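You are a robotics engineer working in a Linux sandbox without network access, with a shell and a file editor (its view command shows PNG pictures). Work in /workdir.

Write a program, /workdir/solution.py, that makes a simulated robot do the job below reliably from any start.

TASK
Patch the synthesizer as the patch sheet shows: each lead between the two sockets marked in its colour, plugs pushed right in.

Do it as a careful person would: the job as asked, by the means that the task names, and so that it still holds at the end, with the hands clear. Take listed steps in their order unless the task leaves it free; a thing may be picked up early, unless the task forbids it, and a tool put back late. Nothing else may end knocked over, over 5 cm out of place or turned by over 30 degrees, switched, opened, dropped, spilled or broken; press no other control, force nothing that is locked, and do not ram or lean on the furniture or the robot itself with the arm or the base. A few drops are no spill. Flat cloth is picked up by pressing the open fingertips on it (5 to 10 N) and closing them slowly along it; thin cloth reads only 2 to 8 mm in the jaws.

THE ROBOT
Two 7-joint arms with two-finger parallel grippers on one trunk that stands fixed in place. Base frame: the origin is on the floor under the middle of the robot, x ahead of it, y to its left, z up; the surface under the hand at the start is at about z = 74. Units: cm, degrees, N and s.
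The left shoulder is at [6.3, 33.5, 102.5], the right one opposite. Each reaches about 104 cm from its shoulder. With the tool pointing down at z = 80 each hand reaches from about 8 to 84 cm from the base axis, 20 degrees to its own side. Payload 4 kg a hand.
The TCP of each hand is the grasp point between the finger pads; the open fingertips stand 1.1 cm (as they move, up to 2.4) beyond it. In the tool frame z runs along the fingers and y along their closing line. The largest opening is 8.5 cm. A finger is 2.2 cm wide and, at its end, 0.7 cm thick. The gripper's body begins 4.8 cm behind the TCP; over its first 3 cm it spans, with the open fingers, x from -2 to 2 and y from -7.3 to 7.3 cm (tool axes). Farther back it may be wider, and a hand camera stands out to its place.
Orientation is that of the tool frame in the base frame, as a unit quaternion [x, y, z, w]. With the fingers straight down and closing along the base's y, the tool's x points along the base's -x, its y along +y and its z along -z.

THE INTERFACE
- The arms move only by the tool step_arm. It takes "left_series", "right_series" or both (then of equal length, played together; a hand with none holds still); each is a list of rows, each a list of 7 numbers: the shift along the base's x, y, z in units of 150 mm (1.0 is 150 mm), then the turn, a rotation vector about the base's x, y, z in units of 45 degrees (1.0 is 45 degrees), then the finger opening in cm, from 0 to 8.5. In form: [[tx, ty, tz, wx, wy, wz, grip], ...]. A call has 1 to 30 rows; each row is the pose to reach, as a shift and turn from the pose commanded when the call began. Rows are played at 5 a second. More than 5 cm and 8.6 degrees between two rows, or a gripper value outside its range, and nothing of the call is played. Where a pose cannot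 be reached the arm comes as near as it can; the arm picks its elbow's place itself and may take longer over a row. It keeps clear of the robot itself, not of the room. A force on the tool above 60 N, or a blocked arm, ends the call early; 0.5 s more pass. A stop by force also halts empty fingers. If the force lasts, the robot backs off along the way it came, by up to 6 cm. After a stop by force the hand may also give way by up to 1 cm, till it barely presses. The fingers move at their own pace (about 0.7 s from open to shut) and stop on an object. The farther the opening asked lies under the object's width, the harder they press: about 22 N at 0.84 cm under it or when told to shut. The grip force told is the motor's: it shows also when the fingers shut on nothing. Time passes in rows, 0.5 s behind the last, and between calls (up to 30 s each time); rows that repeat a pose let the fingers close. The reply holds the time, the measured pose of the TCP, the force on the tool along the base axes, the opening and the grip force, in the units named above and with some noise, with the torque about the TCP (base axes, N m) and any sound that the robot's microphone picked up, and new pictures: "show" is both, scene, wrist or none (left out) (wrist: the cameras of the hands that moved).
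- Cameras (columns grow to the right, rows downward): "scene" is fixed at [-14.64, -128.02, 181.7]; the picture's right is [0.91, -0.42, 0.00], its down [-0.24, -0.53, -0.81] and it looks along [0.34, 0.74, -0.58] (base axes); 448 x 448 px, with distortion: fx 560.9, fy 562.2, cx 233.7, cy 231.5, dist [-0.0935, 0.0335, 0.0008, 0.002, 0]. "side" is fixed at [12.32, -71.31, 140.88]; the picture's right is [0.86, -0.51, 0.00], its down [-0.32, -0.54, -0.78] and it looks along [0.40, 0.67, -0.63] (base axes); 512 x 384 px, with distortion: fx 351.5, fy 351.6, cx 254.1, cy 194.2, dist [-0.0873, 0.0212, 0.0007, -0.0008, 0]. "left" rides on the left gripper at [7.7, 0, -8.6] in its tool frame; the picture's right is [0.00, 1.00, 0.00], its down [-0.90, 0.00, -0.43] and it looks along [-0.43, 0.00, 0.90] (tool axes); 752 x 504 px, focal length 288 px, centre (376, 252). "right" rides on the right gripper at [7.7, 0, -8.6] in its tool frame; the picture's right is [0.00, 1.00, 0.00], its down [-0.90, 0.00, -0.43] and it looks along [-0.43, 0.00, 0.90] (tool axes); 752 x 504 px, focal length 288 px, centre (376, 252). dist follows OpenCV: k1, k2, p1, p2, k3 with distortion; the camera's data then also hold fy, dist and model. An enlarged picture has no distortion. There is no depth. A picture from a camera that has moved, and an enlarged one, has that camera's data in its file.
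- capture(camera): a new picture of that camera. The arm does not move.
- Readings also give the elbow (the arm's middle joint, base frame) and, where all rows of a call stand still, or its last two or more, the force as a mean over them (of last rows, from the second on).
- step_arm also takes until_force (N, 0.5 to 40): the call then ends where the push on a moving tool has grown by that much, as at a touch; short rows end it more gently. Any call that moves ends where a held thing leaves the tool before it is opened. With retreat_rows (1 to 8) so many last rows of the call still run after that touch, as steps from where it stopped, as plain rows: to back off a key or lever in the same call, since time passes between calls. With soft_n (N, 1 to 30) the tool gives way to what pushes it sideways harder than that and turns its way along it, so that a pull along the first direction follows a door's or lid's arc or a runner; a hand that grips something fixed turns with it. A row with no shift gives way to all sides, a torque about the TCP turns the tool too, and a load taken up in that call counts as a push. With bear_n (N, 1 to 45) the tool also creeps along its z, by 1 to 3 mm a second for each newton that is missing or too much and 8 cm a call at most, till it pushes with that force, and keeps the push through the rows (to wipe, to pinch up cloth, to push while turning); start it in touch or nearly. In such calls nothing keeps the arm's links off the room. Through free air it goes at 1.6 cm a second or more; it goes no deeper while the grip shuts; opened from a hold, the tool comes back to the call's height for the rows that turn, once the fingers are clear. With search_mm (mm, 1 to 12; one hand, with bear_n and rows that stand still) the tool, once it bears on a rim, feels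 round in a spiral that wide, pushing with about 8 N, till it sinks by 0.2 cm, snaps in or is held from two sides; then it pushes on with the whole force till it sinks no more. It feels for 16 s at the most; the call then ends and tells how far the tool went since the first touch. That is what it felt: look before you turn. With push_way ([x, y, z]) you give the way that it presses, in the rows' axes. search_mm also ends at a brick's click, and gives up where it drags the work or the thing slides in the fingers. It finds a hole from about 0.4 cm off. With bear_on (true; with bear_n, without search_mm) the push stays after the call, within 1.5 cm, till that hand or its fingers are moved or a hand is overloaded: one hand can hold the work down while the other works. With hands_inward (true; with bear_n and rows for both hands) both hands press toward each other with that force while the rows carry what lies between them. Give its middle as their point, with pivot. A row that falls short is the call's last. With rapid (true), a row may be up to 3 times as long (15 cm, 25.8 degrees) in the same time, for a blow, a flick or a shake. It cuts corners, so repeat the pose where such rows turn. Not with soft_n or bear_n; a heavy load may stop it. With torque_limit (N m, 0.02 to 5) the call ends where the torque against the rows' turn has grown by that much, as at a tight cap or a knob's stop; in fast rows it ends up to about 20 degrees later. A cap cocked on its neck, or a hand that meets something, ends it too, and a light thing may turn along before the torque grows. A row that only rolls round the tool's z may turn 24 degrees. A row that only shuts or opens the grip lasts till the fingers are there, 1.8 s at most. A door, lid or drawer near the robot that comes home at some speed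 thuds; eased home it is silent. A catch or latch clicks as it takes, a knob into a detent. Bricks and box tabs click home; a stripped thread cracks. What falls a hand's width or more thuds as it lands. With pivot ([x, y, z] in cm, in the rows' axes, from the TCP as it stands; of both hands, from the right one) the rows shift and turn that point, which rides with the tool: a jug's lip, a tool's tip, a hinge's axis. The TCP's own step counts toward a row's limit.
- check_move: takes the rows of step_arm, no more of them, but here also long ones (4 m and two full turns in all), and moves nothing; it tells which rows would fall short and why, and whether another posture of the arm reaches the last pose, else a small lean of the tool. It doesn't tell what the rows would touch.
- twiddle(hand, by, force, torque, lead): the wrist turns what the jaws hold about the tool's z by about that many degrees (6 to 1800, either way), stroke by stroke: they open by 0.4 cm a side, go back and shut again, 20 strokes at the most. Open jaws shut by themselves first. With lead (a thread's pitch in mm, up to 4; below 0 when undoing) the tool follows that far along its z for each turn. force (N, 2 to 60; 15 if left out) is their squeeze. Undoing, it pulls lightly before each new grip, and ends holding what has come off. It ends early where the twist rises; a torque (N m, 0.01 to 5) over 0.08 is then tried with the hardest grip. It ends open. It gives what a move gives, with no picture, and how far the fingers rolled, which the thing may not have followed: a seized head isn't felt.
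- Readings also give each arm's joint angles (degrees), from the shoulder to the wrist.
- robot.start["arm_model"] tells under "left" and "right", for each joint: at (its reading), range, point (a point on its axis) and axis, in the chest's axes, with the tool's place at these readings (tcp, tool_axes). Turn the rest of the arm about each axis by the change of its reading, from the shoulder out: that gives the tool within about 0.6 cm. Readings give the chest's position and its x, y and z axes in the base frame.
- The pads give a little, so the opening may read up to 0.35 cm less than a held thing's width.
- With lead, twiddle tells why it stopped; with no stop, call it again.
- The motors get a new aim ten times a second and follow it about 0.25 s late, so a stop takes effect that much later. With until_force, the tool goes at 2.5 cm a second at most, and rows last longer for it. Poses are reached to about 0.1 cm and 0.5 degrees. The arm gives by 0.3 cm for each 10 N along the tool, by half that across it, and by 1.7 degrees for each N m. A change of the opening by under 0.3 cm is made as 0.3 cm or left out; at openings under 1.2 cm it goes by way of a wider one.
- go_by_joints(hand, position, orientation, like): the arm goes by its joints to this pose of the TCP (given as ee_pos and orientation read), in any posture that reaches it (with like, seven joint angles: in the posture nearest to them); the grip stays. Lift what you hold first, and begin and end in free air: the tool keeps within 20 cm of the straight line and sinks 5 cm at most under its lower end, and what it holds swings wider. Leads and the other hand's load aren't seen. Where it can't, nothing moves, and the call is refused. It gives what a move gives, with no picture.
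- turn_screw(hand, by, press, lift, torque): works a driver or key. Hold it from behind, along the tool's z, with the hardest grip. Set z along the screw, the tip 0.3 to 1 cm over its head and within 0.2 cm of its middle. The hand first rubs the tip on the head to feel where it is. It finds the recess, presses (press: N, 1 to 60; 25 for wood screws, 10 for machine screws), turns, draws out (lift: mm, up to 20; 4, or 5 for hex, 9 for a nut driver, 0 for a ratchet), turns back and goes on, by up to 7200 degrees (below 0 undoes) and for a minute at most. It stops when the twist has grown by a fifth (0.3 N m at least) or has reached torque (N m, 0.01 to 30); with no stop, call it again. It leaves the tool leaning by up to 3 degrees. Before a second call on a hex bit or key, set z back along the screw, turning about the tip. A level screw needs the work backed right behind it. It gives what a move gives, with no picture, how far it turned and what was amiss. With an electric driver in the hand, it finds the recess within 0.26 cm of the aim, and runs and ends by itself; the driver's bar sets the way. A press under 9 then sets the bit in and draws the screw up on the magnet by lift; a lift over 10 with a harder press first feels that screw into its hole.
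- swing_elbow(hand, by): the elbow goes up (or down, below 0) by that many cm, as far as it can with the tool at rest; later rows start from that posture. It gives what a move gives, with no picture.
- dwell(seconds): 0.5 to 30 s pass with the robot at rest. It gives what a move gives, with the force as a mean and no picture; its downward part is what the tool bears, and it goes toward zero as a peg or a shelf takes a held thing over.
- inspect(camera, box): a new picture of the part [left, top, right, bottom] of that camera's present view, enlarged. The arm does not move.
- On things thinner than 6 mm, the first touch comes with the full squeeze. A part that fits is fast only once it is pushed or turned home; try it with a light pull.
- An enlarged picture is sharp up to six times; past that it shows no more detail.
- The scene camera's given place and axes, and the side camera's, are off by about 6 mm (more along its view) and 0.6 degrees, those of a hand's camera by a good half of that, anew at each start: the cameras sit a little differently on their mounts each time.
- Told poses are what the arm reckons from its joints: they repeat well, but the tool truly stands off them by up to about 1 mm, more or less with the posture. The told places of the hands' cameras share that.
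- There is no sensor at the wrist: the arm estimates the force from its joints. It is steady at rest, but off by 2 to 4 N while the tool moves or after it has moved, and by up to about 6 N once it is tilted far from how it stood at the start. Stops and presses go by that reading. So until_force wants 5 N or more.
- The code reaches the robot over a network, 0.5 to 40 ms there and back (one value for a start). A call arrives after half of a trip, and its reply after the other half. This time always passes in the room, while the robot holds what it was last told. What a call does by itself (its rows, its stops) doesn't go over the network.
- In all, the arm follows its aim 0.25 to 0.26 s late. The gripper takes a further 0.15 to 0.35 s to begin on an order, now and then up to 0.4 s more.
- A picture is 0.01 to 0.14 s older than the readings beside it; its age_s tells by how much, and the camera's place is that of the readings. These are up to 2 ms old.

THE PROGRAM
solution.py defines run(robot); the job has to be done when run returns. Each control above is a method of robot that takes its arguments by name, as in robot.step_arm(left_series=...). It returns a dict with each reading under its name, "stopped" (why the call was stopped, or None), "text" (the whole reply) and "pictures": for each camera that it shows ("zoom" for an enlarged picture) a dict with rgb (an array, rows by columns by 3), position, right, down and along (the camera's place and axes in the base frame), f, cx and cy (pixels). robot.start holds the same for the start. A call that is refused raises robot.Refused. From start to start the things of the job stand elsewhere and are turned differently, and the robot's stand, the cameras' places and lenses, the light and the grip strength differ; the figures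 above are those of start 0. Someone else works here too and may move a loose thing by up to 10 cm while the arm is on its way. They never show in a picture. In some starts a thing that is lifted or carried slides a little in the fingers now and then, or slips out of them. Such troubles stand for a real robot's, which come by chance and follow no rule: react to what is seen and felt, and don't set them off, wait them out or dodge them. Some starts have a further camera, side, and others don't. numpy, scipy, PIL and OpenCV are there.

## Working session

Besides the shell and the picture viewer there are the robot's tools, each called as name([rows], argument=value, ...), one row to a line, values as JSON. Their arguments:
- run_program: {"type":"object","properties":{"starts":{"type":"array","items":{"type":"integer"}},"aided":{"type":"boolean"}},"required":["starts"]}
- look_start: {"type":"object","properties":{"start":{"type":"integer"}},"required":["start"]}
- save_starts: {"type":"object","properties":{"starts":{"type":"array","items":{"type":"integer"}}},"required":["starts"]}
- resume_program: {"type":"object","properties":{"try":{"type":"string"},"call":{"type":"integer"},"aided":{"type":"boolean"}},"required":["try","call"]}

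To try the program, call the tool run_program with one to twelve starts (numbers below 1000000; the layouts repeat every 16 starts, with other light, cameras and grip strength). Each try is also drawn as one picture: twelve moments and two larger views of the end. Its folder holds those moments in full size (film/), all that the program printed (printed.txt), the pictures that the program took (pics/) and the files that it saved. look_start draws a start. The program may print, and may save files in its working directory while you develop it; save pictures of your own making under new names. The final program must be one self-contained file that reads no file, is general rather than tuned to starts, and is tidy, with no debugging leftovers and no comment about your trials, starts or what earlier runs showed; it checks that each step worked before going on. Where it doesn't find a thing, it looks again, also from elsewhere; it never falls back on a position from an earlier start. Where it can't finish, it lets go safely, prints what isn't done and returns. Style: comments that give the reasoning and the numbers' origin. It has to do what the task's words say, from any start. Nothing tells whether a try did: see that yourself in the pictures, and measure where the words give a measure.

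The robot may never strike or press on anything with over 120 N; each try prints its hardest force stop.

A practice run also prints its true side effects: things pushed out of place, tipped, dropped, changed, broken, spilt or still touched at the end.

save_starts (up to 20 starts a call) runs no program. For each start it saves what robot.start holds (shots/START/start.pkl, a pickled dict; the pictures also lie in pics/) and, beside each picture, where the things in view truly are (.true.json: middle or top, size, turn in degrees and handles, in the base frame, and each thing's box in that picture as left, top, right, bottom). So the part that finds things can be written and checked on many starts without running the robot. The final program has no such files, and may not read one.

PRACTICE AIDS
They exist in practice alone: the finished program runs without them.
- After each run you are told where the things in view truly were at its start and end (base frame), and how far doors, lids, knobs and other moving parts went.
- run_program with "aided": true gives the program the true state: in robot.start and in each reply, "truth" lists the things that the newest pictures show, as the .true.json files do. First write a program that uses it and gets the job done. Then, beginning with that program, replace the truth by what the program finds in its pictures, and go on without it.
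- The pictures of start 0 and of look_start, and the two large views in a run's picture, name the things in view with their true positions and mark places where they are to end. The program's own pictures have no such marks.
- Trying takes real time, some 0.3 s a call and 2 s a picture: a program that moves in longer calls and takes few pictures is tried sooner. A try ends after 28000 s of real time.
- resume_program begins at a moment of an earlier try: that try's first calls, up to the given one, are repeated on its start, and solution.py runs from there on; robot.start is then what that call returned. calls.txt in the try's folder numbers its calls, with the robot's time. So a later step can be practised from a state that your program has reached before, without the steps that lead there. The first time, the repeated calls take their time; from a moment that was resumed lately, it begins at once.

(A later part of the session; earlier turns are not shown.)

```bash
cd /workdir/dev; cat p6_task.py | head -520
```

```text
# ---------------------------------------------------------------------------
# The job
# ---------------------------------------------------------------------------
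# Where the pads take a plug (cm from its tip). On the pin the 2.2 cm wide finger
# stays clear of the barrel. On the barrel the fingertips end 0.5 cm behind its
# face, so that they stay off the panel when the plug is right in.
GRIP_ON_PIN, GRIP_ON_BARREL = 1.35, 5.3
PAD = 1.2               # a point well within the pads, along the tool from the TCP
SLANT = 20.0            # the barrel crosses the left tool's axis, so the cable passes the palm
GIVING = (90.0, 45.0)   # the right hand's yaw and lean that turn the tail up toward the left hand
HANGING = 34.5          # from the held plug's tail down to the free plug's tip
STEP_TRIES, LEAD_TRIES, JOB_TRIES, ROUNDS = 3, 12, 40, 3


class Job:
    """What is known of the table, and the steps that patch a lead."""

    def __init__(self, robot):
        self.rig = Rig(robot)
        self.left, self.right = Hand(self.rig, "left"), Hand(self.rig, "right")
        self.table = TABLE_Z
        self.panel = self.sheet = None
        self.patch = {}         # colour: its two sockets, in the order of plugging
        self.plugs = {}         # socket: the colour of the plug that is in it
        self.raised = []        # the sockets whose plugs did not look right in
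        self.left_at = {}       # colour: where its lead last lay on the table
        self.trapped = set()    # the colours whose cables run in under the sheet
        self.retry = 0          # how often the present step has failed
        self.failures = 0       # how often any step has failed

    def choice(self, *options):
        """The first option at first, and another each time that the step has failed."""
        return options[self.retry % len(options)]

    # ----- Looking round -----------------------------------------------------
    def survey(self):
        left, right = self.left, self.right
        for hand in (right, left):
            hand.travel(hand.position, hand.eased(hand.yaw, hand.position), hand.lean)
            hand.unwind()
            hand.travel(np.append(hand.position[:2], self.table + 38), hand.yaw)
        right.travel(np.array([46, -35, self.table + 38]), 100)
        self.locate_panel()
        self.read_patch()
        self.touch_panel()
        self.panel = self.calibrate(left, [(45, -10, 32), (90, 25, 28), (180, 0, 24),
                                           (215, 10, 28)], doubt=[3, 3, 0.05, 3])
        self.park_left()
        self.calibrate(right, [(100, 30, 32), (140, 20, 25), (110, 35, 23)], doubt=[0.1] * 4)

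    def locate_panel(self):
        """It may stand anywhere in view, facing the robot more or less."""
        z = self.table + PANEL_HEIGHT
        for x, y in np.roll([(42, 22), (48, 8), (45, 36), (42, -5)], -self.retry, 0):
            place = np.array([x, y, self.table + 39])
            self.left.travel(place, self.left.eased(0, place))
            view = self.left.look()
            self.panel = find_panel(view, z, Panel([x - 2, y + 8, z], 0), 32, np.arange(-60, 61, 4), {})
            if self.panel and len(find_rings(view, self.panel)) >= 8:
                return
        raise Trouble("the synthesizer was not found")

    def sight_sheet(self):
        """Find where the sheet stands and what it traps; returns what is marked on it."""
        for back, right, lean in ((9, 16, 35), (5, 10, 35), (6, 23, 30), (0, 15, 42), (14, 19, 25)):
            place = self.panel.point(right, back, 29)
            self.left.travel(place, max(self.panel.yaw, bearing(place - self.left.shoulder) + 10), lean)
            view = self.left.look()
            reading = read_sheet(view, self.table, 45)
            if reading:
                self.sheet, marks = reading
                self.trapped = {colour for colour in marks if self.sheet.traps(view, colour)}
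                LOG('  sheet', self.sheet.corner, bearing(self.sheet.back), self.trapped)
                return marks
        raise Trouble("the patch sheet could not be read")

    def read_patch(self):
        """Each lead gets its left plug first, so that its cable trails behind the
        left hand, and the leads follow from left to right."""
        pairs = {colour: sorted(pair) for colour, pair in self.sight_sheet().items()}
        self.patch = dict(sorted(pairs.items(), key=lambda item: (item[1][1][0], item[1][0])))

    def touch_panel(self):
        """Feel the panel's height with shut fingers, midway between four sockets."""
        left = self.left
        left.grip = 0
        left.travel(self.panel.point(3.5 * COLUMN_PITCH, ROW_PITCH / 2, 14), 150)
        left.shift(-9 * UP, touch=6)
        touched = not left.shift(-4 * UP, pace=0.15, touch=5)
        height = left.position[2] - FINGERTIP
        left.shift(6 * UP)
        left.grip = 8.5
        left.shift(8 * UP)
        LOG('  touch', height)
        if not touched or abs(height - self.panel.origin[2]) > 1.5:
            raise Trouble("the panel was not felt where it was seen")
        self.panel.origin[2] = height
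        self.table = height - PANEL_HEIGHT

    def calibrate(self, hand, attitudes, doubt):
        """Find how a hand's camera is seated; returns the panel as it sees it."""
        sightings = []
        for yaw, lean, distance in attitudes:
            view = hand.aim(self.panel.point(15, ROW_PITCH / 2), yaw, lean, distance)
            # Near the known place only: a cropped view might match a column off.
            _, panel = match_panel(view, self.panel.origin[2], self.panel.middle(), 2.5,
                                   self.panel.yaw + np.arange(-4, 4.1))
            rings = find_rings(view, panel, 0.9)
            if len(rings) >= 6:
                sightings.append((view.picture, rings))
        if len(sightings) < len(attitudes) - 1:
            raise Trouble(f"the {hand.name} camera saw too few sockets")
        mount, panel, misfit = calibrate(sightings, self.panel, doubt)
        LOG('  mount', hand.name, mount.round(5).tolist(), panel.origin, panel.yaw, misfit)
        if misfit > 1.0 or np.linalg.norm(mount[:3]) > 2.0:
            raise Trouble("the pictures of the panel disagree")
        hand.mount = mount
        return panel

    def follow_panel(self):
        """The synthesizer is light: a cable or a person may have moved it, by
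        10 cm at most. Returns how far its sockets have gone."""
        for hand in (self.left, self.right):
            panel = find_panel(hand.look(), self.panel.origin[2], self.panel, 12,
                               np.arange(-32, 33, 4), self.plugs)
            if panel is not None:
                break
        else:
            raise Trouble("the synthesizer's sockets were not seen")
        gone = max(np.linalg.norm(panel.socket(s) - self.panel.socket(s)) for s in SOCKETS)
        LOG('  panel', gone)
        if gone > 0.25:     # less is within one picture's error
            self.panel = panel
        return gone

    def station(self):
        """Where leads change hands: over the table beside the synthesizer, so
        that a lead that slips falls where it can be picked up again."""
        edge = min(self.panel.point(CASE[1], back)[1] for back in CASE[2:])
        return np.array([np.clip(self.panel.middle()[0] - 2, 40, 44), edge - 14, self.table + 38])

    def park_left(self):
        self.left.travel(self.panel.point(2, 3, 36), 110)

    def park_right(self):
        self.right.travel(self.station() + (0, -16, -4), GIVING[0])

    # ----- Picking a lead up -------------------------------------------------
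    def scan(self, colour, area, yaw):
        """The loose plugs of a colour round a point, each with the level that it
        lies on; the most accessible comes first."""
        self.right.grip = 8.5
        self.right.unwind()
        view = self.right.aim(np.append(area[:2], self.table), yaw, -5, 42)
        found = [(score - self.awkwardness(view, plug, level), plug, level)
                 for level in (self.table, self.panel.origin[2])
                 for score, plug in find_plugs(view, colour, level, area, 35)
                 if self.is_loose(view, plug, level)]
        LOG('  found', [(round(float(s), 2), p.tip, round(bearing(p.axis))) for s, p, _ in found])
        return [entry[1:] for entry in sorted(found, key=lambda entry: -entry[0])]

    def seek(self, colour):
        """Look where the lead was left, then all over the table."""
        looks = [(self.station()[:2] + (x, y), yaw) for x, y, yaw in np.roll(
            [(0, -12, 180), (-4, -30, 150), (2, 4, 130), (14, -14, 200), (0, 22, 130)],
            -(self.retry // 2), 0)]
        if colour in self.left_at:
            looks.insert(0, (self.left_at[colour], 150))
        for area, yaw in looks:
            if found := self.scan(colour, area, yaw):
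                return self.choice(*found)
        raise Trouble("no loose plug was found")

    def is_loose(self, view, plug, level):
        """Neither print on the sheet, nor in a socket, nor beside a knob."""
        pin = plug.at(GRIP_ON_PIN)
        if self.sheet.hides(view, plug.middle()) or self.astride(plug, level) is None:
            return False
        if level == self.table:
            return self.panel.outside(pin) > 2
        return self.panel.outside(pin) < 0 and self.panel.local(pin)[1] < KNOB_ROW - 4

    def awkwardness(self, view, plug, level):
        """A penalty for cables under the fingers, a close case and a leaning grip."""
        footprint = lattice(plug.at(GRIP_ON_PIN), np.cross(UP, plug.axis), plug.axis,
                            np.linspace(-1.9, 1.9, 20), np.linspace(-1.3, 1.0, 12))
        clutter = sum(view.sample(mask, footprint).mean() for mask in colour_masks(view).values())
        return (4 * clutter + 0.1 * np.clip(8 - self.panel.outside(plug.tip), 0, 8)
                + 0.02 * abs(self.astride(plug, level)[4]))

    def astride(self, plug, level, at=GRIP_ON_PIN):
        """The right hand's pose astride a lying plug, camera on the tip's side.
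        It leans only as far as the elbow needs; None if that does not help."""
        yaw = self.right.wound(bearing(-plug.axis), plug.tip)
        for lean in (0, -4, 4, -8, 8, -12, 12, -16, 16, -20, 20):
            # The fingertips reach 0.55 cm past the plug's axis, 0.15 short of the table.
            place = plug.at(at) - (FINGERTIP - 0.55) * attitude(yaw, lean)[:, 2]
            place[2] = max(place[2], level + 0.1 + finger_drop(lean))
            pose = self.right.pose(place, yaw, lean)
            if self.right.reaches(pose):
                return pose
        return None

    def grasp(self, colour, plug, level, at):
        """Look closely at a lying plug and take it by its pin or its barrel."""
        right = self.right
        width = 2 * (PIN_RADIUS if at < PIN_END else BARREL_RADIUS)
        grip = self.astride(plug, level)
        right.grip = width + 1.6
        right.move([*grip[:2], self.table + 30], right.eased(grip[3], grip[:3]), 0)
        views = []
        for side in (-5, 5):
            right.move(grip[:3] + 18 * UP + side * heading(right.yaw + 90), lean=grip[4])
            views.append(right.look_closely(plug.middle(), 6))
        plug, score = fit_plug(views, colour, plug, lying(level, 0.4, 0.15), gates=WIDE_GATES)
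        LOG('  plug', plug.tip, plug.axis, score); TRUTH(colour, plug)
        grip = self.astride(plug, level, at)
        if score < 0.4 or grip is None:
            raise Trouble("the plug was not seen again from close by")
        grip[3] = wrap(grip[3], right.yaw - 180)
        right.go(grip + (0, 0, 6, 0, 0))
        right.go(grip + (0, 0, 2, 0, 0), touch=7)
        right.go(grip, pace=0.4, touch=6)
        if right.position[2] > grip[2] + 0.3:
            raise Trouble("the fingers came down on something")
        if abs(right.set_grip(0) - width) > 0.15:
            right.let_go()
            raise Trouble("the fingers did not shut on the plug")
        return plug

    def pick(self, colour):
        self.park_left()
        plug, level = self.seek(colour)
        # A lead lies folded in two, so it reaches 15 cm beyond its plugs' tails.
        if colour in self.trapped or self.sheet.distance(plug.at(PLUG_END + 8)) < 10:
            self.park_right()
            self.sight_sheet()
            self.park_left()
            if colour in self.trapped:
                self.pull_free(colour, plug)
                self.park_left()
                plug, level = self.seek(colour)
        plug = self.grasp(colour, plug, level, GRIP_ON_PIN)
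        self.right.hold(plug, GRIP_ON_PIN)
        self.left_at[colour] = plug.at(PLUG_END)[:2]

    def pull_free(self, colour, near):
        """A cable under the sheet is wedged between the board and its base, far
        tighter than the light stand holds to the table. So the left hand stops
        the stand while the right draws the cable out along the foot."""
        right, sheet = self.right, self.sheet
        found = self.scan(colour, near.middle() + (-6, -4, 0), 150)
        if not found:
            raise Trouble("the trapped lead was not seen again")
        plug, level = max(found, key=lambda entry: entry[0].tip @ sheet.right)
        plug = self.grasp(colour, plug, level, GRIP_ON_BARREL)
        # Round the left hand, then on until the cable must be out. The last leg
        # points a little backward, so that the pull passes close to the stop.
        path = [sheet.from_corner(*place, 4.3) for place in ((12, -10), (20, 1.5), (35, 3.5))]
        try:
            right.shift(1.8 * UP)
            reach = (plug.tip - sheet.corner) @ sheet.back / (plug.axis @ sheet.back)
            if (plug.at(reach) - sheet.corner) @ sheet.right > -1:
                # This strand passes beside the stand. The other is held 4.5 cm
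                # from the corner at most, and its slack makes room for the left hand.
                room = np.clip(CABLE_LENGTH + PLUG_END - reach - 6.5, 10, 17)
                path[0] = sheet.from_corner(room, -5, 4.3)
                right.move(path[0], touch=8)
            else:
                right.move(lean=25)
            self.stop_stand()
            for point in path:
                self.haul(point)
        finally:
            # The cable stretches by 0.35 cm for each newton and would fling the plug.
            back = unit((sheet.corner - right.position) * (1, 1, 0))
            right.shift(0.35 * right.force * back, pace=1)
            right.move([*right.position[:2], self.table + 0.4 + finger_drop(right.lean)], touch=6)
            right.let_go()
            self.left_at[colour] = (right.position[:2] + sheet.corner[:2]) / 2
            right.shift(26 * UP)
        self.left.shift(0.8 * sheet.right)
        self.withdraw()
        self.park_right()
        self.sight_sheet()
        if colour in self.trapped:
            raise Trouble("the cable still runs under the sheet")

    def stop_stand(self):
        """Set the shut left fingers beside the board's edge, 2 cm above the cable.
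        They hook a little behind it, or their taper would wedge it off."""
        left = self.left
        place = self.sheet.from_corner(2.1, 3.0, 4.5)
        yaw = bearing(self.sheet.back) + 8
        lean = next((lean for lean in range(15, 45, 5) if left.reaches(left.pose(place, yaw, lean))), 45)
        along = attitude(yaw, lean)[:, 2]
        left.grip = 0
        left.travel(place + 20 * UP - 10 * along, yaw, lean)
        if not (left.move(place - 7 * along, touch=10) and left.move(place, pace=0.6, touch=10)):
            raise Trouble("the fingers did not get beside the sheet")

    def haul(self, goal):
        """Pull the right hand to a point. A wedged cable creeps out under a steady
        20 N, and each cm adds some 4 N. Short steps set that pull, because after
        a stop by force the left hand would give way too."""
        right = self.right
        yaw = min(right.yaw, bearing(goal - right.shoulder) + 372)     # short of the wrist's stop
        end = right.within_reach(right.pose(goal, yaw, 8))
        for _ in range(40):
            way = end - right.pose()
            length = np.linalg.norm(way[:3])
            if length < 1:
                return
            if right.force > 22:
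                self.rig.call("dwell", seconds=5)
            else:
                step = np.clip((25 - right.force) / 8, 0.7, min(length, 2))
                right.go(right.pose() + way * step / length, pace=0.3, touch=35)
            LOG('  haul', right.position, right.force, self.left.position)
        raise Trouble("the cable does not come out from under the sheet")

    def lift(self, hand):
        """Straight up until the free plug hangs clear of all that stands below.
        A lead that snags stops the move."""
        clearance = 14 if self.panel.outside(hand.position) < 5 else 6
        height = self.table + HANGING + clearance
        if hand.position[2] < height - 2:
            top = np.array([np.clip(hand.position[0], 40, 48), hand.position[1], height])
            if not hand.move(top, hand.eased(hand.yaw, top), -10 if hand is self.left else 0, touch=9):
                raise Trouble("the lead is caught on something")

    # ----- From hand to hand -------------------------------------------------
    def barrel_grip(self, plug):
        """The left hand's pose on the barrel of the plug in the right hand."""
        yaw = self.left.wound(self.right.yaw, plug.tip)
        tilt = np.degrees(np.arctan2(-plug.axis @ heading(yaw), -plug.axis[2]))
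        # The two tools must stay 67 degrees apart, or the left camera meets the right hand.
        slant = min(SLANT, tilt + self.right.lean - 67)
        if slant < -4 or tilt > 100:
            raise Trouble("the plug has turned too far in the fingers")
        lean = slant - tilt
        return self.left.pose(plug.at(GRIP_ON_BARREL) - PAD * attitude(yaw, lean)[:, 2], yaw, lean)

    def sight_given(self, colour):
        """The plug in the right hand as the left camera sees it. Two views from
        either side fix its distance and slope, which one view leaves open."""
        left, right = self.left, self.right
        guess = right.plug
        pads = guess.at(GRIP_ON_PIN)
        lean = np.clip(SLANT - angle_between(guess.axis, -UP) + self.choice(0, -20, -10), -60, -22)
        axes = attitude(right.yaw, lean)
        left.grip = 4.0
        views = []
        for side in (-5, 5):
            left.travel(guess.at(GRIP_ON_BARREL) + axes @ (0, side, -10), right.yaw, lean)
            views.append(left.look_closely(guess.middle(), 5))

        def pinched(plug):
            """The pin may have slid between the pads, but it still lies flat on them."""
            return np.append((plug.at(GRIP_ON_PIN) - pads) / 0.7, plug.axis @ right.axes[:, 1] / 0.05)

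        best = (None, 0.0)
        for sag in (0, 20, -20, 45, 70):
            if best[1] < 0.75:
                start = guess.turned(pads, turn(right.axes[:, 1], sag))
                best = max(best, fit_plug(views, colour, start, pinched, gates=WIDE_GATES),
                           key=lambda fit: fit[1])
        if best[1] < 0.45:
            raise Trouble("the plug was not seen in the right hand")
        plug = best[0]; LOG('  handing', plug.tip - guess.tip, angle_between(plug.axis, guess.axis), best[1]); TRUTH(colour, plug)
        return best[0]

    def take_over(self, colour):
        left, right = self.left, self.right
        plug = self.sight_given(colour)
        right.hold(plug, GRIP_ON_PIN)
        grip = self.barrel_grip(plug)
        back = np.append(-attitude(*grip[3:])[:, 2], (0, 0))
        left.go(grip + 8 * back)
        left.go(grip + 3 * back)
        if not left.go(grip, pace=0.6, touch=8) or abs(left.set_grip(0) - 2 * BARREL_RADIUS) > 0.2:
            left.set_grip(4.0)
            left.go(grip + 9 * back)
            raise Trouble("the left fingers missed the barrel")
        left.hold(plug, GRIP_ON_BARREL)
        right.let_go()
        right.shift(-7 * right.axes[:, 2])

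    def hand_over_first(self, colour):
        self.lift(self.right)
        self.right.travel(self.station(), *GIVING)
        self.take_over(colour)

    def hand_over_second(self, colour):
        self.right.go(self.waiting_pose(self.patch[colour][0]))
        self.take_over(colour)
        self.park_right()

    def sight_hanging(self, colour, yaw):
        """Turn the left hand to a yaw and find the plug that hangs below it."""
        left, right = self.left, self.right
        # The cable leaves the fingers in a bow of 4.5 cm. Kinks shorten it.
        left.travel(self.station() + (-1, 5.5, 7) - 4.5 * heading(yaw), yaw, -25)
        middle = (left.plug.at(PLUG_END) + 4.5 * heading(yaw)
                  + (BARREL_MIDDLE - HANGING + self.choice(1, 7, 4)) * UP)
        before = middle - 13 * heading(GIVING[0])
        if right.lean < 60:     # the wrist stays high until the hand is nearly there
            right.move(before + 10 * UP, lean=60)
        views = []
        for side in (-4, 4):
            right.move(before + (side, 0, 0), lean=90)
            views.append(right.look_closely(middle, 11))
        plug, score = find_hanging(views, colour, middle, 11)
        if score < 0.5 or plug.tip[2] < self.table + 9.5:
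            raise Trouble("the free plug was not seen hanging")
        LOG('  hanging', plug.middle() - middle, round(angle_between(plug.axis, -UP)), round(bearing(plug.axis)), score); TRUTH(colour, plug)
        return plug

    def catch(self, colour):
        """Take the pin of the plug that hangs below the left hand, with the
        right hand lying level; its camera is then 10 cm lower."""
        left, right = self.left, self.right
        right.grip = 8.5
        right.unwind()
        right.travel(self.station() + (-3, -14, -6), *GIVING)
        self.lift(left)
        ahead, yaw = heading(GIVING[0]), 160
        for _ in range(3):
            plug = self.sight_hanging(colour, yaw)
            # The hand must be square to the pin, yet its wrist cannot sink below
            # its fingers. The pads set a plug straight that leans sideways.
            lean = 90 + np.degrees(np.arctan2(plug.axis @ ahead, -plug.axis[2]))
            sideways = abs(plug.axis @ right.axes[:, 1])
            if lean < 102 and sideways < 0.45:
                break
            # The plug turns with the left hand, which reaches here from 50 to 215.
            turned = np.clip(wrap(yaw + bearing(-ahead) - bearing(plug.axis), -48), 50, 215)
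            if abs(turned - yaw) < 15:
                break
            yaw = turned
        if not 15 < lean < 112 or sideways > 0.8:
            raise Trouble("the free plug hangs askew")
        lean = np.clip(lean, 30, 90)
        right.grip = 4.0 + 2 * sideways
        along = attitude(GIVING[0], lean)[:, 2]
        place = plug.at(GRIP_ON_PIN) - PAD * along
        right.move(place - 5 * along, lean=lean)
        right.move(place, pace=1)
        if abs(right.set_grip(0) - 2 * PIN_RADIUS) > 0.15:
            right.let_go()
            right.shift(-8 * along)
            raise Trouble("the fingers missed the hanging pin")
        right.hold(plug, GRIP_ON_PIN)
        # Both hands come to one height, which gives the cable slack.
        self.carry(self.station() * (1, 1, 0) + (0, 6, self.panel.origin[2]))

    # ----- Plugging in -------------------------------------------------------
    def carry(self, below):
        """Both hands, each with a plug, to 27 cm above a point at the panel's level."""
        self.rig.move({self.left: self.left.pose(below + 27 * UP, 180, -5),
                       self.right: self.right.pose(self.beside(below) + 23 * UP, *GIVING)})

    @staticmethod
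    def beside(point):
        """15 cm leave room between the hands and slack in the cable. Nearer
        to the trunk than 29 cm the right elbow could not fold enough."""
        return np.array([max(point[0] - 4, 29), point[1] - 15, point[2]])

    def waiting_pose(self, socket):
        return self.right.pose(self.beside(self.panel.socket(socket)) + 16 * UP, *GIVING)

    def upright(self, tip, yaw):
        """The left hand's pose that stands its plug upright with the tip at a point."""
        held = self.left.held
        lean = np.degrees(np.arctan2(held.axis[0], held.axis[2]))
        return self.left.pose(tip - attitude(yaw, lean) @ held.tip, yaw, lean)

    def way_in(self, colour, socket):
        """The left hand's yaw at a socket. The cable leaves the hand along this
        bearing and must head for its other end, or it winds round a finger.
        For the second plug it is turned toward the back, so that the loop
        falls away from the sockets that are still to come."""
        first, second = self.patch[colour]
        if socket == first:
            return self.choice(190, 170, 210)
        toward = bearing(self.panel.socket(first) - self.panel.socket(second))
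        return wrap(toward, 0) - self.choice(40, 10, 60)

    def check_grip(self, colour):
        """Allow for a plug that has slid along in the left fingers."""
        left = self.left
        front = barrel_front(left.look_closely(left.plug.at(PIN_END), 4), colour, left.plug)
        LOG('  front', front); TRUTH(colour, left.plug)
        if front is not None:
            left.held.tip -= (front - PIN_END) * left.held.axis

    def plug_first(self, colour):
        socket = self.patch[colour][0]
        self.carry(self.panel.socket(socket))
        self.follow_panel()
        self.check_grip(colour)
        above = self.upright(self.panel.socket(socket) + 3 * UP, self.way_in(colour, socket))
        if not self.rig.move({self.left: above, self.right: self.waiting_pose(socket)}, touch=10):
            raise Trouble("the way down to the socket is blocked")
        self.insert(colour, socket)

    def plug_second(self, colour):
        left = self.left
        first, socket = self.patch[colour]
        yaw = self.way_in(colour, socket)
        # As high as the cable allows, less 5 cm for its bends.
        span = np.linalg.norm(self.panel.socket(socket) - self.panel.socket(first))
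        height = np.clip(np.sqrt(max(0, (CABLE_LENGTH - 5) ** 2 - span ** 2)) + 5, 13, 22)
        if not left.move(self.panel.socket(socket) + height * UP, yaw, 0, touch=9):
            raise Trouble("the cable does not reach")
        self.follow_panel()
        self.check_grip(colour)
        if not left.go(self.upright(self.panel.socket(socket) + 3 * UP, yaw), touch=10):
```

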